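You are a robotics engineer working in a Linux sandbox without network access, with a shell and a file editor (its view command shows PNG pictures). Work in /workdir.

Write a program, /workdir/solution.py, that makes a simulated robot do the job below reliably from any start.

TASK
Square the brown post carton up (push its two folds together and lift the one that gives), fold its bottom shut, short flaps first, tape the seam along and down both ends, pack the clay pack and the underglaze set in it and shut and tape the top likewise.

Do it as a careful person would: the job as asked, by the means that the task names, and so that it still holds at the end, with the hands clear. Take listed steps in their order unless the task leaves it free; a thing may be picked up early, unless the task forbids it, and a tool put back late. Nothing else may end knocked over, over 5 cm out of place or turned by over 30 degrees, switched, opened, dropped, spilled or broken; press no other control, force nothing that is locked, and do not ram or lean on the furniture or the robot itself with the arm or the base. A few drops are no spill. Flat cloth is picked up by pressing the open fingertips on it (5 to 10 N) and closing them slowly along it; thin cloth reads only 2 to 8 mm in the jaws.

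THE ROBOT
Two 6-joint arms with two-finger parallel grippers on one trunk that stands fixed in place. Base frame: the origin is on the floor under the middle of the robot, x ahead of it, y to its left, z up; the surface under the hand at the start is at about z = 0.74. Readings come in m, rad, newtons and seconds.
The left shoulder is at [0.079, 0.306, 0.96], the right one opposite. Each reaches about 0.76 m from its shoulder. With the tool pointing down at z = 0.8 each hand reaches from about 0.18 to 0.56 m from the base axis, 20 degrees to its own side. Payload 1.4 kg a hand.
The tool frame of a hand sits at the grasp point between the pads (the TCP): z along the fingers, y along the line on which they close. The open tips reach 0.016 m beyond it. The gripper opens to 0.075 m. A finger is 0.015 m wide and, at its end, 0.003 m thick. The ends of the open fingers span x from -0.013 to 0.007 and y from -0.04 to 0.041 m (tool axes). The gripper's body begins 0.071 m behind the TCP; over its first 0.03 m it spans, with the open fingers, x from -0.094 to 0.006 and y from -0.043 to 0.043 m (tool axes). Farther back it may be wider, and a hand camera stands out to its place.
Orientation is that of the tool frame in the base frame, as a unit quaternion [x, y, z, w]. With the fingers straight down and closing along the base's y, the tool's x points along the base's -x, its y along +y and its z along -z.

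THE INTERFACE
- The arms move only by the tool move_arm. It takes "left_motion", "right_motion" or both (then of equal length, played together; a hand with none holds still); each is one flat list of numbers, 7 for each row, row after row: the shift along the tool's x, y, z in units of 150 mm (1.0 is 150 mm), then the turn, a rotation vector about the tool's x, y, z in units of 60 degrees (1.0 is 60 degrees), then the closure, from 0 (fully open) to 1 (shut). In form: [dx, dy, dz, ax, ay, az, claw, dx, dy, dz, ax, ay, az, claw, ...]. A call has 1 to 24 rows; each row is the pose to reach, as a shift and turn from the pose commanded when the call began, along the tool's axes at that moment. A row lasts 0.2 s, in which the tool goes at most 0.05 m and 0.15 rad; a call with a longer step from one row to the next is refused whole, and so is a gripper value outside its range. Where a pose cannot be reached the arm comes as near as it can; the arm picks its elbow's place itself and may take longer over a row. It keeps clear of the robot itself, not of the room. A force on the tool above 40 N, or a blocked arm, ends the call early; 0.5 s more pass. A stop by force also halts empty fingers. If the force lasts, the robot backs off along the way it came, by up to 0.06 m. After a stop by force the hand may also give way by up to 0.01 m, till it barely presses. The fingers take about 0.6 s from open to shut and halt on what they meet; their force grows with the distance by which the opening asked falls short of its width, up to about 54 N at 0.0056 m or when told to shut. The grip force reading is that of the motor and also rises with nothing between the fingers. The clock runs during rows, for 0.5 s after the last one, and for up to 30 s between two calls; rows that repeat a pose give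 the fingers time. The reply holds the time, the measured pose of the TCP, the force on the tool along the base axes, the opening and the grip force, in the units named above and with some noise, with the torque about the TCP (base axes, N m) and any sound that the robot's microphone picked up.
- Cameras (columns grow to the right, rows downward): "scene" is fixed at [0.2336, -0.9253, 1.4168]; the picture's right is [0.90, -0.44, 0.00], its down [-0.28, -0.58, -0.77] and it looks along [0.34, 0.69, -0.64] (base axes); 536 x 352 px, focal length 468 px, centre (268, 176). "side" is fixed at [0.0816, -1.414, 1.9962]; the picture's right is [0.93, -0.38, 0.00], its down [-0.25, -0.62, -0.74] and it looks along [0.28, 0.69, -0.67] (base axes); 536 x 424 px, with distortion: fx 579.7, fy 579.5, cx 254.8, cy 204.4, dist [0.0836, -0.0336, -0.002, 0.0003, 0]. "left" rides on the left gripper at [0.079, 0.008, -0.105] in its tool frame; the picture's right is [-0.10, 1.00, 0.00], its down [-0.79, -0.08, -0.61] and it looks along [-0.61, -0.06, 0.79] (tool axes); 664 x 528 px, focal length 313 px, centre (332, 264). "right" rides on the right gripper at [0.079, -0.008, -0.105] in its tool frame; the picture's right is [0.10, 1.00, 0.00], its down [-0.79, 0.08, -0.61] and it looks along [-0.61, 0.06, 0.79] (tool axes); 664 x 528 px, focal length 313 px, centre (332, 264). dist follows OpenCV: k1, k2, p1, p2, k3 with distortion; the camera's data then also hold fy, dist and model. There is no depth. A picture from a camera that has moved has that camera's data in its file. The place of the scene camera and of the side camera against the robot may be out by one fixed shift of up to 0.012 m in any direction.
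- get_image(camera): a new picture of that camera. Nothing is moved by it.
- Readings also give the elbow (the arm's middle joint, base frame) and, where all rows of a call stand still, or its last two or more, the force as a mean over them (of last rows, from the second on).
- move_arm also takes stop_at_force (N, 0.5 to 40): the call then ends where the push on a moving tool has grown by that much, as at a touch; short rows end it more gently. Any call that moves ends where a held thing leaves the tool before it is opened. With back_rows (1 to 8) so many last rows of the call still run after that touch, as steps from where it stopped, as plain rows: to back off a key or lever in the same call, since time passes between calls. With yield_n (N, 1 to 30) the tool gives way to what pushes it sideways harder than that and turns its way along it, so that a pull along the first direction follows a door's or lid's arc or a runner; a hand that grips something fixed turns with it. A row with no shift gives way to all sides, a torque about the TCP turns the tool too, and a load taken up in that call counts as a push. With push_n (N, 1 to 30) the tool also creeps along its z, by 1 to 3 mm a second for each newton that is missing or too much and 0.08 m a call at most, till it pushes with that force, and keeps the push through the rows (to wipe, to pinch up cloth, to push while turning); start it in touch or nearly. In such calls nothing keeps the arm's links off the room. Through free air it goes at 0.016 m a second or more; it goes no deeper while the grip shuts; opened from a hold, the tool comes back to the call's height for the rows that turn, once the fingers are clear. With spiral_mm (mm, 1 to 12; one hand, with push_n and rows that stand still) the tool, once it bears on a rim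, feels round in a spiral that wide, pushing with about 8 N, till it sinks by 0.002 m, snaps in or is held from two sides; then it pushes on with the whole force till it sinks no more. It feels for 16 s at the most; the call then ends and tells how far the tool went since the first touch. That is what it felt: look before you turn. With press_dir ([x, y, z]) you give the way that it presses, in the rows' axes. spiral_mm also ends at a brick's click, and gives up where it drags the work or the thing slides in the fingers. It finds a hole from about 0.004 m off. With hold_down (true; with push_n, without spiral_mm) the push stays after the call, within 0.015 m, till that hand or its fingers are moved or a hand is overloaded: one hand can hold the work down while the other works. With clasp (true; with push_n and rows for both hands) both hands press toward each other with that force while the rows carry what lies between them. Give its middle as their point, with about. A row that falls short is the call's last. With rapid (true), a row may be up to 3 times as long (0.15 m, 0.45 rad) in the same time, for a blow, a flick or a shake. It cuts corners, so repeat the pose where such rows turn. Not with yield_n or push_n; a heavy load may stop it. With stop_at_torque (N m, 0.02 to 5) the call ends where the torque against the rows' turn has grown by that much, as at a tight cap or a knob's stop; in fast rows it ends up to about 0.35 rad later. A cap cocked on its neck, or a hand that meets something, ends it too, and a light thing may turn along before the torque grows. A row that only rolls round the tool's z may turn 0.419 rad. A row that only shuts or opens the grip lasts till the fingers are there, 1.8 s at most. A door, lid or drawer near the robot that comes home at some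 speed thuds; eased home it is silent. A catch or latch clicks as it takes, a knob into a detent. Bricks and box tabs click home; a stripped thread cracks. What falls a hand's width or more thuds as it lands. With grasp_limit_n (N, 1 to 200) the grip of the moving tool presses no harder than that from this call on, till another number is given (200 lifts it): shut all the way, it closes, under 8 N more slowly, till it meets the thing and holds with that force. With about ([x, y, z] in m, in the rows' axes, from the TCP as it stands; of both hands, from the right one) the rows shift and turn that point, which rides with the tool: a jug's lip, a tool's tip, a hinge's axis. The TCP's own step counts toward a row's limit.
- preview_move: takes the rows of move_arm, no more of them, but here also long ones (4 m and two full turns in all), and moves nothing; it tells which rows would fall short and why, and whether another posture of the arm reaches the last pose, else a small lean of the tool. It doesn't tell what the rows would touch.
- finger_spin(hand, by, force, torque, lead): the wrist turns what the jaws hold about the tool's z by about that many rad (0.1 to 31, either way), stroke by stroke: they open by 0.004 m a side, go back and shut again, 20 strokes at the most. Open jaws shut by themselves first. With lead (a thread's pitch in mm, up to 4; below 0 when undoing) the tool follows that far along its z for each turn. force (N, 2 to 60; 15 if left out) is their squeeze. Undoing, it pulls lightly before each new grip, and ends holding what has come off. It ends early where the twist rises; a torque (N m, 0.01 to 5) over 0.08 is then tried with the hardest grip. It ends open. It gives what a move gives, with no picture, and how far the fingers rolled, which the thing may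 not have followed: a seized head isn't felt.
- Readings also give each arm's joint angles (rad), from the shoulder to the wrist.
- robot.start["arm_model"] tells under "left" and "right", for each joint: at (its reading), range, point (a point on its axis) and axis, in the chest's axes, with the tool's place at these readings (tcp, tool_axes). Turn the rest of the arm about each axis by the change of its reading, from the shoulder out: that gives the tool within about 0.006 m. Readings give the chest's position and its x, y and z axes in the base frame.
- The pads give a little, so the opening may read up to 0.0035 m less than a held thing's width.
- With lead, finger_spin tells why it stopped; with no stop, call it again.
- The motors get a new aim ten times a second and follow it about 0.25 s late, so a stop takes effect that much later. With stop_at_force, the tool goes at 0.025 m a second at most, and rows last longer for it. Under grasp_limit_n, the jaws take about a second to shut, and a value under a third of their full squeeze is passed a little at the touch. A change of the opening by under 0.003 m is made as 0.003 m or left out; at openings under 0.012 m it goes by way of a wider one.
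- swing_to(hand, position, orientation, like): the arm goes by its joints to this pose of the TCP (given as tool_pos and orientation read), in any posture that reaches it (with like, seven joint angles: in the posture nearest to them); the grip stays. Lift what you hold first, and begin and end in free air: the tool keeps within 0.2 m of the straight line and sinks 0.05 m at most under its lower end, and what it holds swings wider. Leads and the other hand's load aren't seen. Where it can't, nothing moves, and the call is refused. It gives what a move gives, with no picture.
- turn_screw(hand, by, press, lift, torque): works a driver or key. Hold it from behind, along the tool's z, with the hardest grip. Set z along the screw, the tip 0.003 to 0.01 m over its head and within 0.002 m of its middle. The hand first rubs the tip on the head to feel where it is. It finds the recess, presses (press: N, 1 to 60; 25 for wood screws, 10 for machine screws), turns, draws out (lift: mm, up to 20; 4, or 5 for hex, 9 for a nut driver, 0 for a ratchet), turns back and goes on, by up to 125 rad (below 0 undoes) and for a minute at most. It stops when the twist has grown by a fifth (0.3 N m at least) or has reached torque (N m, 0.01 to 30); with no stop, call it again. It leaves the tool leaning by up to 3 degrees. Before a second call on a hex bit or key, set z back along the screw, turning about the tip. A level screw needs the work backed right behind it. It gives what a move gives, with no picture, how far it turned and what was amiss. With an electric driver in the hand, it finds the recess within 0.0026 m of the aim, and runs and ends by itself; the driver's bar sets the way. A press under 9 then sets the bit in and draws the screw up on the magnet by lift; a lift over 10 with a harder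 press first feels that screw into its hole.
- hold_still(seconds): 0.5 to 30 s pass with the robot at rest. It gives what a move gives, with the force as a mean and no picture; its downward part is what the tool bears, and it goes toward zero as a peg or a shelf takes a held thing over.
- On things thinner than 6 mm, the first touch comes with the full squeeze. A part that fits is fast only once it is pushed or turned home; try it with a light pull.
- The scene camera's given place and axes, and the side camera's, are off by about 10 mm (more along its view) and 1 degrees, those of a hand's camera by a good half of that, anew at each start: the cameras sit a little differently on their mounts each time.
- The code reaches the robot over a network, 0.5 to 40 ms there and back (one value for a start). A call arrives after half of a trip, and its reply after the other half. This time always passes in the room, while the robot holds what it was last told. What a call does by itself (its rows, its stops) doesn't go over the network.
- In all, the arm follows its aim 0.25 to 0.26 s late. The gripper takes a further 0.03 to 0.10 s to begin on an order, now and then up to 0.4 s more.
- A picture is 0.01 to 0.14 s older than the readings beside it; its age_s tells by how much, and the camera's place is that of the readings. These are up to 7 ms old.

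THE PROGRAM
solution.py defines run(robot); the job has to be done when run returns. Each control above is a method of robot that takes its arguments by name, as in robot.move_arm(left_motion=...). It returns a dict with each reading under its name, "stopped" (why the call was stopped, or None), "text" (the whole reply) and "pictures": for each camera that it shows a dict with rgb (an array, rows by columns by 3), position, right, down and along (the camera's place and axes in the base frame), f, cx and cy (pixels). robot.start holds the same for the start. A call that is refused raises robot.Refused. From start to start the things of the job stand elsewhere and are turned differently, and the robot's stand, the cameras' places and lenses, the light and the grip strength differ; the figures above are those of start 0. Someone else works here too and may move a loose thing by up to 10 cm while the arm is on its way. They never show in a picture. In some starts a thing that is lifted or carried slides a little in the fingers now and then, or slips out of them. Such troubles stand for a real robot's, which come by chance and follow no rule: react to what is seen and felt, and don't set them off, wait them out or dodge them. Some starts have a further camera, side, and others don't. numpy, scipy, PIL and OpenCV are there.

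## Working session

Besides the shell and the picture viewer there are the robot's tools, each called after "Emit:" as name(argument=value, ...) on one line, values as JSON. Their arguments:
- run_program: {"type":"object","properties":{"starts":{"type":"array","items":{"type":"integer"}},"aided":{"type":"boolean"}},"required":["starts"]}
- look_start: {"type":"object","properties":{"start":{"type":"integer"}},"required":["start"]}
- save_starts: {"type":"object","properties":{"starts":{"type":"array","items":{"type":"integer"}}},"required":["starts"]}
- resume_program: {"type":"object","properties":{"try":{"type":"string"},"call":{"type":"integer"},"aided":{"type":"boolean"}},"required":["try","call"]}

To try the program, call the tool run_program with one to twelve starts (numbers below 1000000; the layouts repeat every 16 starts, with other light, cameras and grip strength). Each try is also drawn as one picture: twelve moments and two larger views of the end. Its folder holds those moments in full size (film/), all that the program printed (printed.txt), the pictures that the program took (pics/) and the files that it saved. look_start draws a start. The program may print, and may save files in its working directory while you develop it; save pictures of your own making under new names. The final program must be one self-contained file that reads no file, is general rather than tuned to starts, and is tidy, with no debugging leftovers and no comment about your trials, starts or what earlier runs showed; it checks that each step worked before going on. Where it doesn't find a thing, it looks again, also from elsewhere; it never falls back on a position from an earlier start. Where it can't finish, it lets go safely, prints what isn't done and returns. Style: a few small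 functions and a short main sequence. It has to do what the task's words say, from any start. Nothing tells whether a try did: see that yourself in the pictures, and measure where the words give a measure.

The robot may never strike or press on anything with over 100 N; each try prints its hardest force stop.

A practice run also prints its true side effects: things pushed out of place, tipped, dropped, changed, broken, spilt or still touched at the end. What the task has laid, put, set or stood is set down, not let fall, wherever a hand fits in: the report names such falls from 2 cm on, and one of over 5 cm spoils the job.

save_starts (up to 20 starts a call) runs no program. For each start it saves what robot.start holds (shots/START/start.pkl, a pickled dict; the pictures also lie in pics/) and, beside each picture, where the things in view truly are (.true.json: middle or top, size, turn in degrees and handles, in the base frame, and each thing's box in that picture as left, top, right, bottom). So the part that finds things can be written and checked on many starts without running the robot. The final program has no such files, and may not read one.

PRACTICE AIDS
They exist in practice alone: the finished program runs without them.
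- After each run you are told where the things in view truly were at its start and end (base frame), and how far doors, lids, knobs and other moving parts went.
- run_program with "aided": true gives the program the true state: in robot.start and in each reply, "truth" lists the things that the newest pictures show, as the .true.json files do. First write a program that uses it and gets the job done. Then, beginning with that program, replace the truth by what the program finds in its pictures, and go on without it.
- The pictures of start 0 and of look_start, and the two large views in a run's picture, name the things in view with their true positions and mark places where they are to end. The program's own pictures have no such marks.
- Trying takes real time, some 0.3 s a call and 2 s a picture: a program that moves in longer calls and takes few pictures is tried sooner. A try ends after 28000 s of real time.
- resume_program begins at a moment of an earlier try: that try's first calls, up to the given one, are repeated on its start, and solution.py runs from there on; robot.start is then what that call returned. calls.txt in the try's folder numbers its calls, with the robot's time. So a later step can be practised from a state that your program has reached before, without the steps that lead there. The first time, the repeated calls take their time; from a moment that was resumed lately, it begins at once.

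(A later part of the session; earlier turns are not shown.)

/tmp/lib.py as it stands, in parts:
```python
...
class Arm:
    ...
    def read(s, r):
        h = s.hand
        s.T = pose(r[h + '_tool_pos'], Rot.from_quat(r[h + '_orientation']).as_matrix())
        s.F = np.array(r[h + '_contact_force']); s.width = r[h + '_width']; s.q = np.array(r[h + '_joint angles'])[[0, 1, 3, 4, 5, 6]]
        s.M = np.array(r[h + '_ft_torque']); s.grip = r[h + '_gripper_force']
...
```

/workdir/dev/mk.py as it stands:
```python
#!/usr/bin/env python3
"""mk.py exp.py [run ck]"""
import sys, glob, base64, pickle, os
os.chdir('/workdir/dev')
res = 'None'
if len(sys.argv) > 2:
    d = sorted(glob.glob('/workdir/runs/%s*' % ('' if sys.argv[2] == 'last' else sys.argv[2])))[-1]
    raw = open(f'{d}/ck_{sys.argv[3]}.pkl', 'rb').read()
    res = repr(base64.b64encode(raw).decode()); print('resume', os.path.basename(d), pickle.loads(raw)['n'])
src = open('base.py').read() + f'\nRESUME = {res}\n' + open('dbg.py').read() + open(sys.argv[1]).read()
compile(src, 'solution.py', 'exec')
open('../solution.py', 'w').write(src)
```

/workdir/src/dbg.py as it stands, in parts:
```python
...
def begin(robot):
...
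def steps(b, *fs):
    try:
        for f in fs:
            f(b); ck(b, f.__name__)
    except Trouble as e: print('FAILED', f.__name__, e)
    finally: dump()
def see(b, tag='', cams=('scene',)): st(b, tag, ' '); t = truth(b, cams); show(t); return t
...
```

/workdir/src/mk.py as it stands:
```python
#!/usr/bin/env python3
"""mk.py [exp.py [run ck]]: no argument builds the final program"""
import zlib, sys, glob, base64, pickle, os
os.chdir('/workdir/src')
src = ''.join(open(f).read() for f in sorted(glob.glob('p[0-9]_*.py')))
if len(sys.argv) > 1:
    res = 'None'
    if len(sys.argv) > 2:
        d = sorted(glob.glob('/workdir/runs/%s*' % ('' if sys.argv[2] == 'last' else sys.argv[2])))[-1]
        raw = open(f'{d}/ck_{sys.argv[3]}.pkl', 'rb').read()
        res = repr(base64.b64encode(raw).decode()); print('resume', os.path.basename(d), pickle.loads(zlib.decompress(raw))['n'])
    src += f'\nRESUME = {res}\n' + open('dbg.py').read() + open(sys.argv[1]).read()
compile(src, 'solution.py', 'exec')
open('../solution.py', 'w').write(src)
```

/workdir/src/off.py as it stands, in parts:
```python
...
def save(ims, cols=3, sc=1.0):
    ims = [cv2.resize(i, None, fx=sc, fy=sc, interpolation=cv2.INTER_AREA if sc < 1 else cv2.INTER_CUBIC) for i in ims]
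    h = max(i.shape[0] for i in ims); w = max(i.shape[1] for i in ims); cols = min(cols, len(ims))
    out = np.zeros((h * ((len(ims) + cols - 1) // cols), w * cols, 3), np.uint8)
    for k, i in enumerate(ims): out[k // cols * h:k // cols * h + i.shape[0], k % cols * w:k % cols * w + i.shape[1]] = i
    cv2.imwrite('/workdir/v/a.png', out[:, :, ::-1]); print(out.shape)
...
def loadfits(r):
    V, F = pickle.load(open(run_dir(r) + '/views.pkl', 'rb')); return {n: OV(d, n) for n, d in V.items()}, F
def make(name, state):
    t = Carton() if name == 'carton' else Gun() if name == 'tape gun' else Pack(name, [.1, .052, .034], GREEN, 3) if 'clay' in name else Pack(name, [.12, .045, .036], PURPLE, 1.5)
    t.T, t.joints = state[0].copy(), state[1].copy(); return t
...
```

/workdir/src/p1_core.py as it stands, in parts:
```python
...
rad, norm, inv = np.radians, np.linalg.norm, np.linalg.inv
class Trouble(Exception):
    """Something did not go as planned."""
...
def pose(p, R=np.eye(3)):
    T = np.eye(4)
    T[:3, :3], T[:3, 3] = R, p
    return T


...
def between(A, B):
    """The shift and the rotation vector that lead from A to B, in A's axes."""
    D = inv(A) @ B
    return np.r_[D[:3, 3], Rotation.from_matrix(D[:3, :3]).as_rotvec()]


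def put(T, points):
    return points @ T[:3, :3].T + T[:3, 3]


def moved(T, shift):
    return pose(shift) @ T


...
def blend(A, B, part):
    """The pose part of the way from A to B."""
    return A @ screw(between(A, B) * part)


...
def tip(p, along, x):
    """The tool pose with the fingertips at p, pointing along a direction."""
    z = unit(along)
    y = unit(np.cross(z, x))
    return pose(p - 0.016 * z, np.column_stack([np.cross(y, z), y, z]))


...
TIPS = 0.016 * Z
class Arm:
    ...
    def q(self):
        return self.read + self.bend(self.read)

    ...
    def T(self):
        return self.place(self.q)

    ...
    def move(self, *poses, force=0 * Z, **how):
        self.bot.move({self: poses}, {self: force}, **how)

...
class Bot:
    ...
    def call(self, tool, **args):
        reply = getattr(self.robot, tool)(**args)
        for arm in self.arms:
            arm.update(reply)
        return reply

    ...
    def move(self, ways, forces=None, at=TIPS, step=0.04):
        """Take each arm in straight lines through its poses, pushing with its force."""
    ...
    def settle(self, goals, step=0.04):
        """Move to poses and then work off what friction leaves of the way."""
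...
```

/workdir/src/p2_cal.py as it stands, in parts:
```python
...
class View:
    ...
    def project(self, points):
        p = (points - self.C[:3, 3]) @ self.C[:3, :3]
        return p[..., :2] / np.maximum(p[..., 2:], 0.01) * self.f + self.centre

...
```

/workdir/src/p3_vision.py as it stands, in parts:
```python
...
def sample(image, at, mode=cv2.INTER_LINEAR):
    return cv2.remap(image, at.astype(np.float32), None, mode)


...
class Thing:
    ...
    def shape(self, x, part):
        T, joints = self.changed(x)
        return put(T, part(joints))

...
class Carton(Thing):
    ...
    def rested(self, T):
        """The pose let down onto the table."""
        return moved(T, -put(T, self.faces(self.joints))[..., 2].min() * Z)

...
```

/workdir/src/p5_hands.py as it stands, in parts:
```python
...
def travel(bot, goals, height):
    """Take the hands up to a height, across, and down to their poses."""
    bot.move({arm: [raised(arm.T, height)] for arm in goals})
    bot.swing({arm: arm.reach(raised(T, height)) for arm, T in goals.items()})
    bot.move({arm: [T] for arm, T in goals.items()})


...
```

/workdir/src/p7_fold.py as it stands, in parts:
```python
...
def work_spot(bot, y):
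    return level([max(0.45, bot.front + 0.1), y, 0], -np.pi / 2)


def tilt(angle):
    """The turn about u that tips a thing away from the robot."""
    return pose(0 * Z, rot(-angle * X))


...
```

Emit:
resume_program(try="050_start4", call=215, aided=true)

```text
start 4: the program ran to its end; ended at 662 s after 218 calls; force stops 0; side effects: none; picture: runs/051_start4/film.png
truly, at the start (base frame, m): brown post carton middle [0.503, -0.067, 0.742], turned -91.0 degrees; clay pack middle [0.441, 0.291, 0.757], turned -136.0 degrees; brown post carton inside top [0.459, -0.066, 0.818], turned -91.0 degrees; underglaze set middle [0.432, 0.163, 0.758], turned 16.0 degrees; red tape gun middle [0.511, -0.511, 0.769], turned 27.0 degrees; brown post carton left bottom flap middle [0.419, -0.03, 0.748], turned to 0.0 degrees (shut 90.0, open 0.0); brown post carton front bottom flap middle [0.415, -0.065, 0.742], turned to 0.0 degrees (shut 90.0, open 0.0); brown post carton left wall middle [0.504, -0.032, 0.748], turned to 2.0 degrees (shut 90.0, open 0.0); brown post carton right bottom flap middle [0.414, -0.25, 0.744], turned to -0.0 degrees (shut 90.0, open 0.0); brown post carton back bottom flap middle [0.411, -0.215, 0.751], turned to 0.0 degrees (shut 90.0, open 0.0); brown post carton right wall middle [0.499, -0.252, 0.744], turned to 2.0 degrees (shut 90.0, open 0.0); brown post carton left top flap middle [0.589, -0.034, 0.748], turned to 0.0 degrees (shut 90.0, open 0.0); brown post carton back wall middle [0.5, -0.217, 0.751], turned to 178.0 degrees (shut 90.0, open 0.0); brown post carton front top flap middle [0.592, -0.069, 0.742], turned to 0.0 degrees (shut 90.0, open 0.0); cloths class drawer middle [0.434, -0.892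, 1.005], slid to 0.0 (shut 0.0, open 0.176); kidneys class drawer middle [0.434, -0.892, 0.897], slid to 0.0 (shut 0.0, open 0.176)
truly, at the end (base frame, m): brown post carton middle [0.375, 0.016, 0.792], turned 90.0 degrees; clay pack middle [0.502, 0.359, 0.757], turned 180.0 degrees; brown post carton inside top [0.452, 0.017, 0.748], turned 90.0 degrees; underglaze set middle [0.374, 0.36, 0.758], turned 0.0 degrees; brown post carton right top flap middle [0.451, 0.129, 0.877], turned to -1.0 degrees (shut 90.0, open 0.0); brown post carton left top flap middle [0.453, -0.095, 0.877], turned to -0.0 degrees (shut 90.0, open 0.0); brown post carton front top flap middle [0.376, 0.016, 0.881], turned to 1.1 degrees (shut 90.0, open 0.0); brown post carton right wall middle [0.452, 0.128, 0.792], turned to 90.0 degrees (shut 90.0, open 0.0); brown post carton left wall middle [0.453, -0.095, 0.792], turned to 90.0 degrees (shut 90.0, open 0.0); brown post carton back top flap middle [0.529, 0.017, 0.881], turned to 0.5 degrees (shut 90.0, open 0.0); brown post carton right bottom flap middle [0.452, 0.09, 0.746], turned to 89.9 degrees (shut 90.0, open 0.0); brown post carton left bottom flap middle [0.453, -0.057, 0.746], turned to 89.9 degrees (shut 90.0, open 0.0); brown post carton front bottom flap middle [0.414, 0.016, 0.742], turned to 90.2 degrees (shut 90.0, open 0.0)
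truly, parts that move: brown post carton left bottom flap turns from 90 (shut) to 0 (open) degrees: 0 at the start, 0 to 90.2 on the way, 89.9 at the end; brown post carton front bottom flap turns from 90 (shut) to 0 (open) degrees: 0 at the start, 0 to 90.3 on the way, 90.2 at the end; brown post carton left wall turns from 90 (shut) to 0 (open) degrees: 2 at the start, 2 to 91.9 on the way, 90 at the end; brown post carton right bottom flap turns from 90 (shut) to 0 (open) degrees: -0 at the start, -0 to 90.2 on the way, 89.9 at the end; brown post carton back bottom flap turns from 90 (shut) to 0 (open) degrees: 0 at the start, 0 to 90.3 on the way, 90.1 at the end; brown post carton right wall turns from 90 (shut) to 0 (open) degrees: 2 at the start, 2 to 91.9 on the way, 90 at the end; brown post carton left top flap turns from 90 (shut) to 0 (open) degrees: 0 at the start, 0 to 0 on the way, -0 at the end; brown post carton back wall turns from 90 (shut) to 0 (open) degrees: 178 at the start, 88.1 to 178 on the way, 90 at the end
58 [445 -14 127] y83 err [-2  4  1] y 82.0 [89 90 90 90 90  0  0  0  0]
    true bb=90 fb=90 lb=90 rb=90 lw=90 | [0.523, -0.027, 0.866] y82 t90 
fit 329 carton 1 f0.96 s0.55 [451 -20 127] y87 err [-1  3  1] y 87.0 [89 90 90 90 90  0  0  0  0]
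    true bb=90 fb=90 lb=90 rb=90 lw=90 | [0.529, -0.027, 0.866] y87 t90 
CK turn 329 t 500
held L [449  83 177] F[ 2  4 18] R [ 279 -269  311] F[0 0 0]  bb=90 fb=90 lb=90 rb=90 bt=-4 ft=7 lw=90 | [0.536, -0.027, 0.866] y87 t90 
fit 344 tape g 1 f0.96 s0.64 [ 512 -510   29] y28 err [2 3 0] y 27.0 
wall roller [120  -4 -67] F [-2. -6. -6.] gun err [-1.  8. -2.]  bb=90 fb=90 lb=90 rb=90 bt=-4 ft=6 lw=90 | [0.536, -0.028, 0.866] y87 t90 
NOTE 366 heard: rip
up roller [120   7 -14] F [-2. -5. -6.] gun err [ 1.  8. -2.]  bb=90 fb=90 lb=90 rb=90 bt=-4 ft=6 lw=90 | [0.536, -0.028, 0.866] y87 t90 
top roller [80  2  7] F [-2. -2. -6.] gun err [-0.  5. -3.]  bb=90 fb=90 lb=90 rb=90 bt=-4 ft=6 lw=90 | [0.536, -0.028, 0.866] y87 t90 
NOTE 371 heard: rip, rip, rip
mid roller [-48  -1   7] F [-2. -5. -2.] gun err [-2.  6. -3.]  bb=90 fb=90 lb=90 rb=90 bt=-4 ft=6 lw=90 | [0.536, -0.028, 0.866] y87 t90 
NOTE 373 heard: snap
torn roller [-30  36 138] F [ 3.  3. -2.] gun err [-0.  2. -0.]  bb=90 fb=90 lb=90 rb=90 bt=-4 ft=6 lw=90 | [0.536, -0.028, 0.866] y87 t90 
fit 393 carton 1 f0.96 s0.60 [453 -20 127] y88 err [-2  5  1] y 87.0 [89 90 90 90 90  0  0  0  0]
    true bb=90 fb=90 lb=90 rb=90 lw=90 | [0.532, -0.028, 0.866] y87 t90 
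CK strip2 393 t 595
clasp L [411  93 126] F[-2  8  1] R [ 401 -131  128] F[-2 -8  2]  bb=90 fb=90 lb=90 rb=90 lw=90 | [0.535, -0.029, 0.867] y87 t90 
turned L [446  98 169] F[-2  3  6] R [448 -96 175] F[-4 -1  9]  bb=90 fb=90 lb=90 rb=90 lw=90 | [0.497, -0.01, 0.742] y81 t0 
fit 413 carton 1 f0.95 s0.61 [504  -8  78] y81 err [-2  2  0] y 81.0 [89 90 90 90 90  0  0  0  0]
    true bb=90 lb=90 rb=90 lw=90 | [0.506, -0.01, 0.742] y81 t0 
CK lay_down 413 t 634
pinch 0.0027 L [279 250 311] F[0 0 1] R [408   0 171] F[1 1 0]  bb=90 fb=90 lb=90 rb=90 bt=-11 lw=90 | [0.5, -0.007, 0.744] y81 t3 
hung L [279 250 312] F[2 0 0] R [499   8 189] F[-4 -2 -2]  bb=90 fb=90 lb=90 rb=90 lw=90 | [0.374, 0.011, 0.794] y90 t76 
down L [278 250 311] F[0 1 0] R [526  12 156] F[1 0 0]  bb=90 fb=90 lb=90 rb=90 bt=11 lw=90 | [0.387, 0.017, 0.793] y90 t88 
fit 433 carton 1 f0.96 s0.70 [450  20  54] y90 err [-1  3  1] y 90.0 [90 90 90 90 90  0  0  0  0]
    true fb=90 lb=90 rb=90 lw=90 | [0.375, 0.016, 0.792] y90 t90 
CK stand2 433 t 662
```

```bash
cd /workdir; head -28 runs/051_start4/printed.txt | cut -c1-200; ls runs/051_start4/pics | grep png | tr '\n' ' '
```

```text
held L [451  56 178] F[ 1  2 18] R [ 277 -286  311] F[ 1 -1  1]  bb=90 fb=90 lb=90 rb=90 lw=90 | [0.375, -0.041, 0.866] y-92 t90 
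fit 230 tape g 1 f0.97 s0.65 [ 514 -507   29] y28 err [3 4 0] y 27.0 
wall roller [117  -4 -65] F [-0. -6. -5.] gun err [-1.  9. -2.]  bb=90 fb=90 lb=90 rb=90 lw=90 | [0.376, -0.041, 0.866] y-92 t90 
NOTE 252 heard: rip
up roller [117   7 -13] F [-2. -6. -6.] gun err [-1.  9. -3.]  bb=90 fb=90 lb=90 rb=90 lw=90 | [0.376, -0.041, 0.866] y-92 t90 
top roller [80  4  7] F [-0. -1. -4.] gun err [-1.  5. -4.]  bb=90 fb=90 lb=90 rb=90 lw=90 | [0.376, -0.041, 0.866] y-92 t90 
NOTE 257 heard: rip, rip, rip
mid roller [-49  -1   6] F [-2. -4. -2.] gun err [-2.  7. -3.]  bb=90 fb=90 lb=90 rb=90 lw=90 | [0.376, -0.041, 0.866] y-92 t90 
NOTE 259 heard: snap
torn roller [-27  25 130] F [-2. -2. -8.] gun err [ 0.  4. -3.]  bb=90 fb=90 lb=90 rb=90 lw=90 | [0.376, -0.041, 0.866] y-92 t90 
fit 279 carton 1 f0.95 s0.59 [450 -38 127] y-91 err [-3  5  1] y -92.0 [89 90 90 90 90  0  0  0  0]
    true bb=90 fb=90 lb=90 rb=90 lw=90 | [0.376, -0.042, 0.866] y-92 t90 
CK strip1 279 t 436
fit 296 carton 1 f0.95 s0.60 [447 -13 127] y-2 err [-1  3  1] y -3.0 [89 90 90 90 90  0  0  0  0]
    true bb=90 fb=90 lb=90 rb=90 lw=90 | [0.445, -0.093, 0.866] y-3 t90 
fit 313 carton 1 f0.96 s0.58 [445 -14 127] y83 err [-2  4  1] y 82.0 [89 90 90 90 90  0  0  0  0]
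    true bb=90 fb=90 lb=90 rb=90 lw=90 | [0.523, -0.027, 0.866] y82 t90 
fit 329 carton 1 f0.96 s0.55 [451 -20 127] y87 err [-1  3  1] y 87.0 [89 90 90 90 90  0  0  0  0]
    true bb=90 fb=90 lb=90 rb=90 lw=90 | [0.529, -0.027, 0.866] y87 t90 
CK turn 329 t 500
held L [449  83 177] F[ 2  4 18] R [ 279 -269  311] F[0 0 0]  bb=90 fb=90 lb=90 rb=90 bt=-4 ft=7 lw=90 | [0.536, -0.027, 0.866] y87 t90 
fit 344 tape g 1 f0.96 s0.64 [ 512 -510   29] y28 err [2 3 0] y 27.0 
wall roller [120  -4 -67] F [-2. -6. -6.] gun err [-1.  8. -2.]  bb=90 fb=90 lb=90 rb=90 bt=-4 ft=6 lw=90 | [0.536, -0.028, 0.866] y87 t90 
NOTE 366 heard: rip
up roller [120   7 -14] F [-2. -5. -6.] gun err [ 1.  8. -2.]  bb=90 fb=90 lb=90 rb=90 bt=-4 ft=6 lw=90 | [0.536, -0.028, 0.866] y87 t90 
top roller [80  2  7] F [-2. -2. -6.] gun err [-0.  5. -3.]  bb=90 fb=90 lb=90 rb=90 bt=-4 ft=6 lw=90 | [0.536, -0.028, 0.866] y87 t90 
NOTE 371 heard: rip, rip, rip
mid roller [-48  -1   7] F [-2. -5. -2.] gun err [-2.  6. -3.]  bb=90 fb=90 lb=90 rb=90 bt=-4 ft=6 lw=90 | [0.536, -0.028, 0.866] y87 t90 
249_right.png 260_scene.png 265_right.png 284_right.png 287_scene.png 289_scene.png 292_scene.png 294_scene.png 296_scene.png 315_left.png 316_right.png 333_left.png 334_right.png 351_left.png 352_right.png 368_left.png 369_right.png 379_scene.png 384_right.png 403_right.png 406_scene.png 408_scene.png 411_scene.png 413_scene.png 415_scene.png 434_left.png 435_right.png 445_scene.png 448_scene.png 454_left.png 455_right.png 463_scene.png 465_scene.png 470_scene.png 474_left.png 475_right.png 
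```

View /workdir/runs/051_start4/film.png

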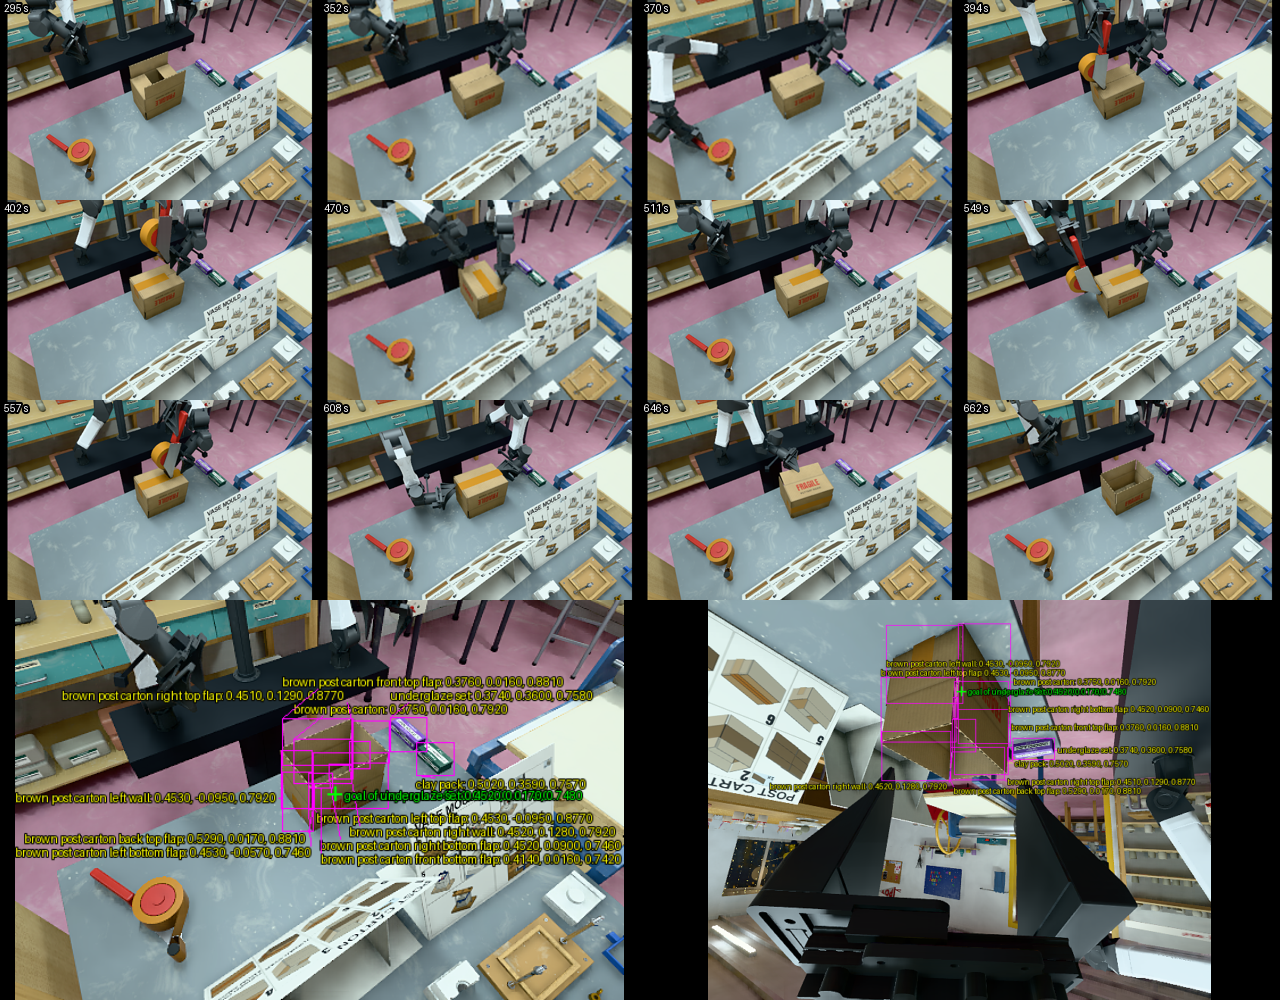

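```bash
cd /workdir/src; cat > x4.py <<'E'
def clasp_over(bot, splay=rad(17)):
    carton, spot = bot.carton, moved(work_spot(bot, 0), 0.02 * X)
    start = carton.frame @ pose([0, -0.045, carton.T[2, 3]]) @ tilt(rad(15))
    high = [spot @ pose([0, -0.02, 0.19]) @ tilt(angle) for angle in rad(np.arange(15, 106, 15))]
    hold = inv(start) @ carton.T
    landed = carton.rested(high[-1] @ hold)
    end = landed @ inv(hold)
    def hands(frames, gap=0.113):
        return {arm: [F @ tip(arm.side * gap * X, [-arm.side * np.cos(splay), np.sin(splay), 0], -Y) for F in frames] for arm in bot.arms}
    squeeze = {arm: -8 * arm.side * (start[:3, 0] + spot[:3, 0]) / 2 for arm in bot.arms}
    bot.left.claw = bot.right.claw = 0.3
    travel(bot, {arm: T for arm, (T,) in hands([start], 0.16).items()}, 0.26)
    bot.settle({arm: T for arm, (T,) in hands([start], 0.122).items()}, step=0.015)
    bot.move(hands([start]), squeeze, step=0.005)
    see(bot, 'clasp')
    for F in [moved(start, 0.03 * Z), *high, moved(end, 0.015 * Z)]:
        bot.move(hands([F]), squeeze, step=0.012)
        P = F @ hold
        see(bot, f'{[(between(hands([F])[a][0], a.T) * [1000,1000,1000,57,57,57]).round().astype(int).tolist() for a in bot.arms]} q{np.degrees(bot.left.q[3:]).round()} c{put(P, 0.0765*Z).round(3)}')
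def run(robot):
    b = begin(robot); steps(b, clasp_over)
E
python3 mk.py x4.py 051 strip2 && python3 smoke.py 2>&1 | tail -3
```

```text
resume 051_start4 393
CK clasp_over 408 t 22
smoke ok 22
```

Emit:
resume_program(try="051_start4", call=393, aided=true)

```text
start 4: the program ran to its end; ended at 622 s after 28 calls; force stops 0; side effects: post carton right is still touched; post carton left is still touched; picture: runs/052_start4/film.png
truly, at the start (base frame, m): brown post carton middle [0.503, -0.067, 0.742], turned -91.0 degrees; clay pack middle [0.441, 0.291, 0.757], turned -136.0 degrees; brown post carton inside top [0.459, -0.066, 0.818], turned -91.0 degrees; underglaze set middle [0.432, 0.163, 0.758], turned 16.0 degrees; red tape gun middle [0.511, -0.511, 0.769], turned 27.0 degrees; brown post carton left bottom flap middle [0.419, -0.03, 0.748], turned to 0.0 degrees (shut 90.0, open 0.0); brown post carton front bottom flap middle [0.415, -0.065, 0.742], turned to 0.0 degrees (shut 90.0, open 0.0); brown post carton left wall middle [0.504, -0.032, 0.748], turned to 2.0 degrees (shut 90.0, open 0.0); brown post carton right bottom flap middle [0.414, -0.25, 0.744], turned to -0.0 degrees (shut 90.0, open 0.0); brown post carton back bottom flap middle [0.411, -0.215, 0.751], turned to 0.0 degrees (shut 90.0, open 0.0); brown post carton right wall middle [0.499, -0.252, 0.744], turned to 2.0 degrees (shut 90.0, open 0.0); brown post carton left top flap middle [0.589, -0.034, 0.748], turned to 0.0 degrees (shut 90.0, open 0.0); brown post carton back wall middle [0.5, -0.217, 0.751], turned to 178.0 degrees (shut 90.0, open 0.0); brown post carton front top flap middle [0.592, -0.069, 0.742], turned to 0.0 degrees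 (shut 90.0, open 0.0); cloths class drawer middle [0.434, -0.892, 1.005], slid to 0.0 (shut 0.0, open 0.176); kidneys class drawer middle [0.434, -0.892, 0.897], slid to 0.0 (shut 0.0, open 0.176)
truly, at the end (base frame, m): brown post carton middle [0.452, -0.006, 0.747], turned 90.0 degrees; clay pack middle [0.502, 0.359, 0.757], turned 180.0 degrees; brown post carton inside top [0.496, -0.005, 0.824], turned 90.0 degrees; underglaze set middle [0.374, 0.36, 0.758], turned 0.0 degrees; brown post carton left wall middle [0.45, -0.117, 0.826], turned to 90.0 degrees (shut 90.0, open 0.0); brown post carton right wall middle [0.452, 0.107, 0.822], turned to 90.0 degrees (shut 90.0, open 0.0); brown post carton left bottom flap middle [0.497, -0.079, 0.825], turned to 90.0 degrees (shut 90.0, open 0.0); brown post carton right bottom flap middle [0.498, 0.068, 0.823], turned to 90.0 degrees (shut 90.0, open 0.0); brown post carton right top flap middle [0.367, 0.107, 0.821], turned to -0.0 degrees (shut 90.0, open 0.0); brown post carton left top flap middle [0.366, -0.116, 0.825], turned to -0.0 degrees (shut 90.0, open 0.0); brown post carton back wall middle [0.451, -0.004, 0.901], turned to 90.0 degrees (shut 90.0, open 0.0); brown post carton back bottom flap middle [0.501, -0.005, 0.863], turned to 90.2 degrees (shut 90.0, open 0.0); brown post carton back top flap middle [0.362, -0.003, 0.901], turned to -0.8 degrees (shut 90.0, open 0.0); brown post carton front bottom flap middle [0.502, -0.006, 0.786], turned to 90.3 degrees (shut 90.0, open 0.0); brown post carton front top flap middle [0.363, -0.006, 0.747], turned to 1.0 degrees (shut 90.0, open 0.0); mould leaflet middle [0.811, 0.185, 0.873], turned 90.0 degrees
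truly, parts that move: brown post carton left bottom flap turns from 90 (shut) to 0 (open) degrees: 0 at the start, 0 to 90.2 on the way, 90 at the end; brown post carton front bottom flap turns from 90 (shut) to 0 (open) degrees: 0 at the start, 0 to 90.3 on the way, 90.3 at the end; brown post carton left wall turns from 90 (shut) to 0 (open) degrees: 2 at the start, 2 to 90.6 on the way, 90 at the end; brown post carton right bottom flap turns from 90 (shut) to 0 (open) degrees: -0 at the start, -0 to 90.2 on the way, 90 at the end; brown post carton back bottom flap turns from 90 (shut) to 0 (open) degrees: 0 at the start, 0 to 90.3 on the way, 90.2 at the end; brown post carton right wall turns from 90 (shut) to 0 (open) degrees: 2 at the start, 2 to 90.6 on the way, 90 at the end; brown post carton left top flap turns from 90 (shut) to 0 (open) degrees: 0 at the start, 0 to 0 on the way, -0 at the end; brown post carton back wall turns from 90 (shut) to 0 (open) degrees: 178 at the start, 89.4 to 178 on the way, 90 at the end
clasp L [410  93 125] F[ 0  8 -2] R [ 399 -130  128] F[ 0 -9  2]  bb=90 fb=90 lb=90 rb=90 lw=90 | [0.534, -0.03, 0.866] y86 t90 
[[3, 5, 1, -1, 0, -1], [3, -2, -1, 0, 1, 1]] q[-67.  17.  90.] c[ 0.377 -0.017  0.157] L [409  93 152] F[ 1  6 -3] R [ 400 -131  155] F[ 1 -7 -1]  bb=90 fb=90 lb=90 rb=90 lw=90 | [0.535, -0.029, 0.892] y87 t89 
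[[3, 4, 2, -1, 1, -1], [2, -2, 1, 0, 0, 1]] q[-56.  17.  89.] c[0.418 0.    0.19 ] L [446 111 186] F[-1  8  1] R [ 448 -112  188] F[-1 -8  0]  bb=90 fb=90 lb=90 rb=90 lw=90 | [0.578, -0.004, 0.928] y90 t90 
[[2, 6, 2, 0, 0, 0], [1, -1, 0, 0, 0, 0]] q[-38.  17.  90.] c[0.42  0.    0.198] L [446 111 186] F[ 0  7 -2] R [ 449 -112  189] F[-1 -8 -1]  bb=90 fb=90 lb=90 rb=90 lw=90 | [0.574, -0.004, 0.896] y90 t75 
[[0, 5, 2, 0, 0, 0], [0, -2, 1, 0, 0, 0]] q[-16.  17.  89.] c[0.423 0.    0.206] L [446 111 186] F[ 0  6 -1] R [ 449 -112  189] F[ 1 -8 -2]  bb=90 fb=90 lb=90 rb=90 lw=90 | [0.562, -0.005, 0.865] y90 t60 
[[-1, 4, 3, -1, 0, 0], [1, -1, 0, 0, 0, 0]] q[ 4. 17. 89.] c[0.428 0.    0.212] L [447 111 187] F[-1  8  0] R [ 449 -112  190] F[-2 -7  0]  bb=90 fb=90 lb=90 rb=90 lw=90 | [0.542, -0.006, 0.839] y89 t45 
[[-2, 4, 3, -1, 0, 0], [1, -1, 0, 0, 0, 0]] q[23. 17. 89.] c[0.434 0.    0.217] L [446 111 186] F[-3  5  0] R [ 449 -112  190] F[-2 -5 -1]  bb=90 fb=90 lb=90 rb=90 lw=90 | [0.515, -0.006, 0.818] y89 t30 
[[-3, 3, 3, 0, 0, 0], [1, 0, 1, 0, 0, 0]] q[41. 17. 90.] c[0.442 0.    0.22 ] L [447 111 187] F[-3  6  0] R [ 450 -112  190] F[-3 -6  1]  bb=90 fb=90 lb=90 rb=90 lw=90 | [0.485, -0.006, 0.805] y89 t15 
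[[-2, 3, 3, 0, 0, 1], [-1, 0, 1, 0, 0, 0]] q[58. 17. 90.] c[0.45  0.    0.222] L [447 111 188] F[-3  6  0] R [ 450 -112  188] F[-3 -6  0]  bb=90 fb=90 lb=90 rb=90 lw=90 | [0.454, -0.005, 0.8] y90 t1 
[[-4, 4, 4, 0, 0, 0], [-2, -1, 1, 0, 0, 0]] q[51. 17. 89.] c[0.45 0.   0.17] L [445 111 134] F[-2  7  0] R [ 449 -112  136] F[-1 -6  2]  bb=90 fb=90 lb=90 rb=90 lw=90 | [0.452, -0.006, 0.747] y90 t1 
CK clasp_over 421 t 622
```

```bash
cd /workdir/src; python3 - <<'E'
s=open('x4.py').read()
a=s.index("    for F in [moved"); b=s.index("def run")
s=s[:a]+'''    call = bot.call
    def logged(tool, **a):
        r = call(tool, **a); print(len(a['left_motion']) // 7, r['time'], r['text'][:300] if 'sound' in r else ''); see(bot, 'call'); return r
    bot.call = logged
    bot.move(hands([moved(start, 0.03 * Z), *high, moved(end, 0.015 * Z)]), squeeze, step=0.012)
'''+s[b:]
open('x5.py','w').write(s)
E
python3 mk.py x5.py 051 strip2 && python3 smoke.py 2>&1 | tail -3
```

```text
resume 051_start4 393
  File "<string>", line 1259, in steps
  File "<string>", line 1199, in ck
AttributeError: Can't get local object 'clasp_over.<locals>.logged'
```

```bash
cd /workdir/src; sed -i 's/b = begin(robot); steps(b, clasp_over)/b = begin(robot); clasp_over(b)/' x5.py; python3 mk.py x5.py 051 strip2 && python3 smoke.py 2>&1 | tail -3
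```

```text
resume 051_start4 393
24 15.500000000000002 
14 18.8 
smoke ok 19
```

Emit:
resume_program(try="051_start4", call=393, aided=true)

```text
start 4: the program ran to its end; ended at 618 s after 14 calls; force stops 0; side effects: post carton back is still touched; picture: runs/053_start4/film.png
truly, at the start (base frame, m): brown post carton middle [0.503, -0.067, 0.742], turned -91.0 degrees; clay pack middle [0.441, 0.291, 0.757], turned -136.0 degrees; brown post carton inside top [0.459, -0.066, 0.818], turned -91.0 degrees; underglaze set middle [0.432, 0.163, 0.758], turned 16.0 degrees; red tape gun middle [0.511, -0.511, 0.769], turned 27.0 degrees; brown post carton left bottom flap middle [0.419, -0.03, 0.748], turned to 0.0 degrees (shut 90.0, open 0.0); brown post carton front bottom flap middle [0.415, -0.065, 0.742], turned to 0.0 degrees (shut 90.0, open 0.0); brown post carton left wall middle [0.504, -0.032, 0.748], turned to 2.0 degrees (shut 90.0, open 0.0); brown post carton right bottom flap middle [0.414, -0.25, 0.744], turned to -0.0 degrees (shut 90.0, open 0.0); brown post carton back bottom flap middle [0.411, -0.215, 0.751], turned to 0.0 degrees (shut 90.0, open 0.0); brown post carton right wall middle [0.499, -0.252, 0.744], turned to 2.0 degrees (shut 90.0, open 0.0); brown post carton left top flap middle [0.589, -0.034, 0.748], turned to 0.0 degrees (shut 90.0, open 0.0); brown post carton back wall middle [0.5, -0.217, 0.751], turned to 178.0 degrees (shut 90.0, open 0.0); brown post carton front top flap middle [0.592, -0.069, 0.742], turned to 0.0 degrees (shut 90.0, open 0.0); cloths class drawer middle [0.434, -0.892, 1.005], slid to 0.0 (shut 0.0, open 0.176); kidneys class drawer middle [0.434, -0.892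, 0.897], slid to 0.0 (shut 0.0, open 0.176)
truly, at the end (base frame, m): brown post carton middle [0.469, -0.001, 0.744], turned 103.0 degrees; clay pack middle [0.502, 0.359, 0.757], turned 180.0 degrees; brown post carton inside top [0.516, 0.01, 0.819], turned 103.0 degrees; underglaze set middle [0.374, 0.36, 0.758], turned 0.0 degrees; brown post carton right wall middle [0.448, 0.109, 0.821], turned to 90.0 degrees (shut 90.0, open 0.0); brown post carton left top flap middle [0.416, -0.128, 0.825], turned to -0.0 degrees (shut 90.0, open 0.0); brown post carton left wall middle [0.499, -0.109, 0.821], turned to 90.0 degrees (shut 90.0, open 0.0); brown post carton back top flap middle [0.391, -0.019, 0.903], turned to -0.7 degrees (shut 90.0, open 0.0); brown post carton back wall middle [0.477, 0.001, 0.898], turned to 90.0 degrees (shut 90.0, open 0.0); brown post carton right bottom flap middle [0.502, 0.082, 0.818], turned to 90.0 degrees (shut 90.0, open 0.0); brown post carton right top flap middle [0.365, 0.089, 0.825], turned to -0.0 degrees (shut 90.0, open 0.0); brown post carton back bottom flap middle [0.524, 0.012, 0.857], turned to 90.2 degrees (shut 90.0, open 0.0); brown post carton left bottom flap middle [0.535, -0.061, 0.819], turned to 90.0 degrees (shut 90.0, open 0.0); brown post carton front bottom flap middle [0.52, 0.011, 0.78], turned to 90.3 degrees (shut 90.0, open 0.0); brown post carton front top flap middle [0.383, -0.021, 0.749], turned to 1.1 degrees (shut 90.0, open 0.0); mould leaflet middle [0.811, 0.185, 0.873], turned 90.0 degrees
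truly, parts that move: brown post carton left bottom flap turns from 90 (shut) to 0 (open) degrees: 0 at the start, 0 to 90 on the way, 90 at the end; brown post carton front bottom flap turns from 90 (shut) to 0 (open) degrees: 0 at the start, 0 to 90.3 on the way, 90.3 at the end; brown post carton left wall turns from 90 (shut) to 0 (open) degrees: 2 at the start, 2 to 90 on the way, 90 at the end; brown post carton right bottom flap turns from 90 (shut) to 0 (open) degrees: -0 at the start, -0 to 90 on the way, 90 at the end; brown post carton back bottom flap turns from 90 (shut) to 0 (open) degrees: 0 at the start, 0 to 90.3 on the way, 90.2 at the end; brown post carton right wall turns from 90 (shut) to 0 (open) degrees: 2 at the start, 2 to 90 on the way, 90 at the end; brown post carton left top flap turns from 90 (shut) to 0 (open) degrees: 0 at the start, 0 to 0 on the way, -0 at the end; brown post carton back wall turns from 90 (shut) to 0 (open) degrees: 178 at the start, 90 to 178 on the way, 90 at the end
clasp L [411  93 128] F[-1  9  3] R [ 399 -130  126] F[-2 -8  2]  bb=90 fb=90 lb=90 rb=90 lw=90 | [0.535, -0.028, 0.866] y87 t90 
24 614.3 
call L [449 111 189] F[-2  6  0] R [ 448 -112  186] F[ 1 -9 -1]  bb=90 fb=90 lb=90 rb=90 lw=90 
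14 617.7 
call L [448  99 175] F[-2  2  8] R [447 -95 176] F[-5 -1  9]  bb=90 fb=90 lb=90 rb=90 lw=90
```

```bash
cd /workdir; ls runs/053_start4/film; python3 dev/mon.py 053 'film/*@6:' 3 1.5 150,20,430,230
```

```text
00_595s.png
01_595s.png
02_609s.png
03_609s.png
04_609s.png
05_614s.png
06_614s.png
07_618s.png
08_618s.png
09_618s.png
10_618s.png
11_618s.png
/workdir/runs/053_start4 6 (630, 1260, 3)
```

View /workdir/v/a.png

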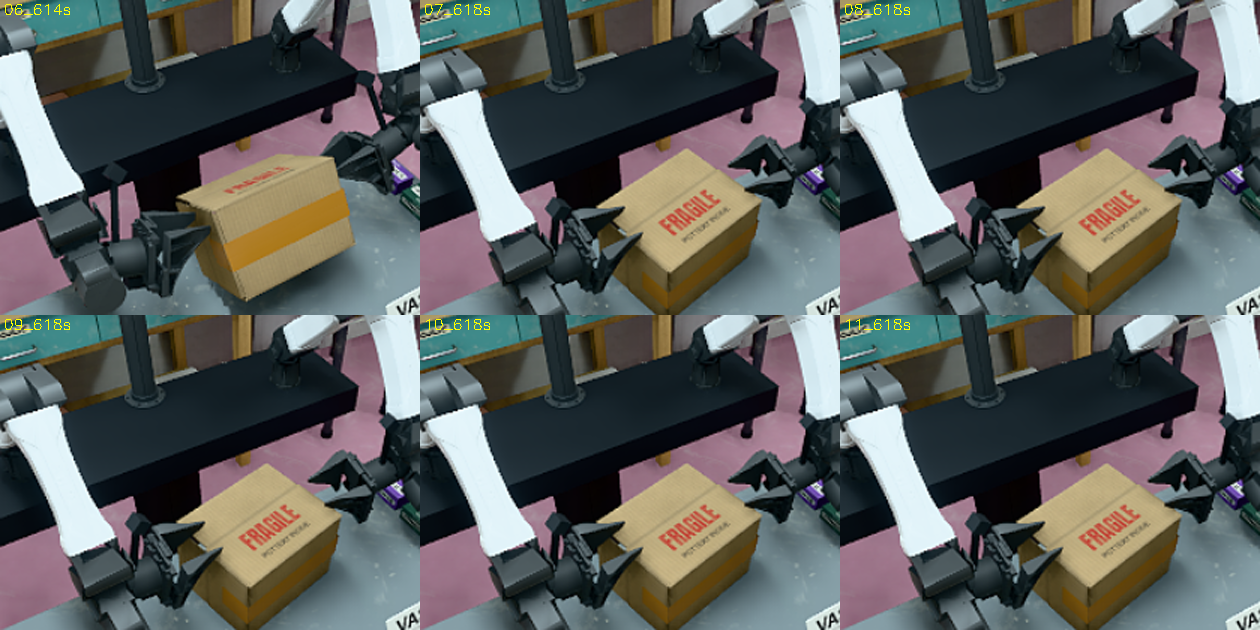

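```bash
cd /workdir/src; cat > x5.py <<'E'
def clasp_over(bot, splay=rad(17)):
    carton, spot = bot.carton, moved(work_spot(bot, 0), 0.0 * X)
    upright = inv(carton.frame) @ carton.T
    grip = inv(upright) @ pose([0, -0.03, carton.T[2, 3]]) @ tilt(rad(15))
    upright[:3, 3] = 0
    way = [carton.rested(blend(carton.frame, spot, min(1, 2 * part)) @ tilt(part * np.pi / 2) @ upright) for part in np.linspace(0, 1, 10)]
    def hands(frames, gap=0.113):
        return {arm: [T @ grip @ tip(arm.side * gap * X, [-arm.side * np.cos(splay), np.sin(splay), 0], -Y) for T in frames] for arm in bot.arms}
    squeeze = {arm: -8 * arm.side * spot[:3, 0] for arm in bot.arms}
    bot.left.claw = bot.right.claw = 0.3
    travel(bot, {arm: T for arm, (T,) in hands(way[:1], 0.16).items()}, 0.26)
    bot.settle({arm: T for arm, (T,) in hands(way[:1], 0.122).items()}, step=0.015)
    bot.move(hands(way[:1]), squeeze, step=0.005)
    see(bot, 'clasp')
    call = bot.call
    def logged(tool, **a):
        r = call(tool, **a); see(bot, f"{len(a['left_motion']) // 7} {r['time']:.0f}", ('scene', 'side'))
        if norm(put(bot.left.T, TIPS) - put(bot.right.T, TIPS)) < 0.21: raise Trouble('lost')
        return r
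    bot.call = logged
    high = [moved(T, 0.012 * Z) for T in way]
    try:
        for step in 0.012, 0.012, 0.02:
            bot.move(hands(high), squeeze, step=step)
            bot.move(hands(high[:3:-1]), squeeze, step=step)
            high = high[:4] if False else high
            bot.move(hands(high[3::-1]), squeeze, step=step)
    except Trouble as e: print(e)
def run(robot):
    b = begin(robot); clasp_over(b)
E
python3 mk.py x5.py 051 strip2 && python3 smoke.py 2>&1 | tail -3
```

```text
resume 051_start4 393
lost
smoke ok 16
```

Emit:
resume_program(try="051_start4", call=393, aided=true)

```text
start 4: the program ran to its end; ended at 646 s after 43 calls; force stops 0; side effects: post carton right is still touched; post carton left is still touched; picture: runs/054_start4/film.png
truly, at the start (base frame, m): brown post carton middle [0.503, -0.067, 0.742], turned -91.0 degrees; clay pack middle [0.441, 0.291, 0.757], turned -136.0 degrees; brown post carton inside top [0.459, -0.066, 0.818], turned -91.0 degrees; underglaze set middle [0.432, 0.163, 0.758], turned 16.0 degrees; red tape gun middle [0.511, -0.511, 0.769], turned 27.0 degrees; brown post carton left bottom flap middle [0.419, -0.03, 0.748], turned to 0.0 degrees (shut 90.0, open 0.0); brown post carton front bottom flap middle [0.415, -0.065, 0.742], turned to 0.0 degrees (shut 90.0, open 0.0); brown post carton left wall middle [0.504, -0.032, 0.748], turned to 2.0 degrees (shut 90.0, open 0.0); brown post carton right bottom flap middle [0.414, -0.25, 0.744], turned to -0.0 degrees (shut 90.0, open 0.0); brown post carton back bottom flap middle [0.411, -0.215, 0.751], turned to 0.0 degrees (shut 90.0, open 0.0); brown post carton right wall middle [0.499, -0.252,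 0.744], turned to 2.0 degrees (shut 90.0, open 0.0); brown post carton left top flap middle [0.589, -0.034, 0.748], turned to 0.0 degrees (shut 90.0, open 0.0); brown post carton back wall middle [0.5, -0.217, 0.751], turned to 178.0 degrees (shut 90.0, open 0.0); brown post carton front top flap middle [0.592, -0.069, 0.742], turned to 0.0 degrees (shut 90.0, open 0.0); cloths class drawer middle [0.434, -0.892, 1.005], slid to 0.0 (shut 0.0, open 0.176); kidneys class drawer middle [0.434, -0.892, 0.897], slid to 0.0 (shut 0.0, open 0.176)
truly, at the end (base frame, m): brown post carton middle [0.538, -0.032, 0.874], turned 84.0 degrees; clay pack middle [0.502, 0.359, 0.757], turned 180.0 degrees; brown post carton inside top [0.462, -0.024, 0.92], turned 84.0 degrees; underglaze set middle [0.374, 0.36, 0.758], turned 0.0 degrees; brown post carton left wall middle [0.45, -0.136, 0.877], turned to 90.0 degrees (shut 90.0, open 0.0); brown post carton right wall middle [0.472, 0.086, 0.874], turned to 90.0 degrees (shut 90.0, open 0.0); brown post carton left bottom flap middle [0.455, -0.098, 0.924], turned to 89.9 degrees (shut 90.0, open 0.0); brown post carton right bottom flap middle [0.47, 0.049, 0.922], turned to 89.9 degrees (shut 90.0, open 0.0); brown post carton left top flap middle [0.448, -0.137, 0.792], turned to -0.0 degrees (shut 90.0, open 0.0); brown post carton right top flap middle [0.47, 0.085, 0.789], turned to -0.0 degrees (shut 90.0, open 0.0); brown post carton back wall middle [0.385, -0.017, 0.878], turned to 90.0 degrees (shut 90.0, open 0.0); brown post carton back bottom flap middle [0.424, -0.02, 0.927], turned to 90.0 degrees (shut 90.0, open 0.0); brown post carton front bottom flap middle [0.501, -0.028, 0.925], turned to 90.2 degrees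 (shut 90.0, open 0.0); brown post carton back top flap middle [0.382, -0.018, 0.789], turned to -0.8 degrees (shut 90.0, open 0.0); brown post carton front top flap middle [0.535, -0.033, 0.785], turned to 1.3 degrees (shut 90.0, open 0.0); red tape gun middle [0.507, -0.516, 0.769], turned 27.0 degrees
truly, parts that move: brown post carton left bottom flap turns from 90 (shut) to 0 (open) degrees: 0 at the start, 0 to 90 on the way, 89.9 at the end; brown post carton front bottom flap turns from 90 (shut) to 0 (open) degrees: 0 at the start, 0 to 90.3 on the way, 90.2 at the end; brown post carton left wall turns from 90 (shut) to 0 (open) degrees: 2 at the start, 2 to 90 on the way, 90 at the end; brown post carton right bottom flap turns from 90 (shut) to 0 (open) degrees: -0 at the start, -0 to 90 on the way, 89.9 at the end; brown post carton back bottom flap turns from 90 (shut) to 0 (open) degrees: 0 at the start, 0 to 90.3 on the way, 90 at the end; brown post carton right wall turns from 90 (shut) to 0 (open) degrees: 2 at the start, 2 to 90 on the way, 90 at the end; brown post carton left top flap turns from 90 (shut) to 0 (open) degrees: 0 at the start, 0 to 0 on the way, -0 at the end; brown post carton back wall turns from 90 (shut) to 0 (open) degrees: 178 at the start, 90 to 178 on the way, 90 at the end
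clasp L [426  92 127] F[-1  9  1] R [ 414 -130  127] F[-1 -9  3]  bb=90 fb=90 lb=90 rb=90 lw=90 | [0.535, -0.029, 0.866] y86 t90 
24 614 L [440 111 149] F[ 0  8 -1] R [ 440 -112  150] F[-1 -6  1]  bb=90 fb=90 lb=90 rb=90 lw=90 | [0.475, -0.005, 0.781] y89 t17 
5 616 L [447 111 118] F[-4  5  2] R [ 448 -111  120] F[-2 -6  1]  bb=90 fb=90 lb=90 rb=90 lw=90 | [0.452, -0.004, 0.746] y90 t1 
16 619 L [424 109 175] F[ 2  9 -1] R [ 424 -113  175] F[ 4 -8 -2]  bb=90 fb=90 lb=90 rb=90 lw=90 | [0.512, -0.006, 0.841] y90 t49 
12 622 L [428  94 135] F[-2  9  1] R [ 411 -129  137] F[-1 -8  0]  bb=90 fb=90 lb=90 rb=90 lw=90 | [0.535, -0.03, 0.875] y85 t89 
24 628 L [441 111 142] F[-3  6  0] R [ 441 -112  147] F[-1 -7  0]  bb=90 fb=90 lb=90 rb=90 lw=90 
4 629 L [447 111 118] F[-3  5  0] R [ 448 -112  121] F[-2 -6  0]  bb=90 fb=90 lb=90 rb=90 lw=90 | [0.451, -0.007, 0.745] y90 t1 
16 633 L [423 109 176] F[ 2  7 -2] R [ 424 -113  176] F[ 3 -9 -2]  bb=90 fb=90 lb=90 rb=90 lw=90 | [0.513, -0.007, 0.84] y89 t49 
12 636 L [428  94 136] F[-1  6  2] R [ 410 -128  137] F[-3 -7  2]  bb=90 fb=90 lb=90 rb=90 lw=90 | [0.536, -0.032, 0.874] y84 t89 
19 641 L [448 111 119] F[-1  5  0] R [ 449 -111  120] F[ 0 -8 -1]  bb=90 fb=90 lb=90 rb=90 lw=90 | [0.451, -0.005, 0.744] y90 t1 
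11 644 L [424 110 176] F[ 1  8 -2] R [ 425 -113  175] F[ 2 -8 -2]  bb=90 fb=90 lb=90 rb=90 lw=90 | [0.514, -0.006, 0.84] y89 t49 
8 646 L [428  93 136] F[-1  8  2] R [ 411 -129  138] F[ 0 -7  1]  bb=90 fb=90 lb=90 rb=90 lw=90 | [0.538, -0.032, 0.874] y84 t89
```

```bash
cd /workdir/src; cat > o_t.py <<'E'
exec(open('off.py').read())
V,F=loadfits('051'); ims=[]
for f in F:
    if f[0]!='carton' or f[1][-1]>400: continue
    t=make(f[0],f[3]); L=t.lid
    s,v=np.meshgrid(np.arange(-0.2,0.2,0.00125),np.arange(0.08,-0.08,-0.00125))
    P=np.stack([np.clip(s,-0.113,0.113),v,-np.maximum(abs(s)-0.113,0)],-1)
    for n in f[1]:
        w=V[n]; at=w.project(put(L,P)); im=sample(w.rgb,at); im[sample(w.free,at)==0]//=3; ims.append(im)
        d=sample(w.tone[...,0],at); ims.append(np.dstack([np.clip((d-np.median(d[:20]))*400+60,0,255).astype(np.uint8)]*3))
save(ims,4)
E
python3 o_t.py; cd ..; python3 - <<'E'
import cv2
a=cv2.imread('/workdir/v/a.png'); b=[cv2.resize(cv2.imread(f'/workdir/runs/051_start4/pics/{n}.png'),None,fx=.64,fy=.64) for n in ('315_left','316_right','284_right')]
import numpy as np
b=np.hstack(b); o=np.zeros((a.shape[0]+b.shape[0],1280,3),np.uint8); o[:a.shape[0],:a.shape[1]]=a; o[a.shape[0]:,:b.shape[1]]=b; cv2.imwrite('/workdir/v/a.png',o)
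E
```

```text
(640, 1280, 3)
```

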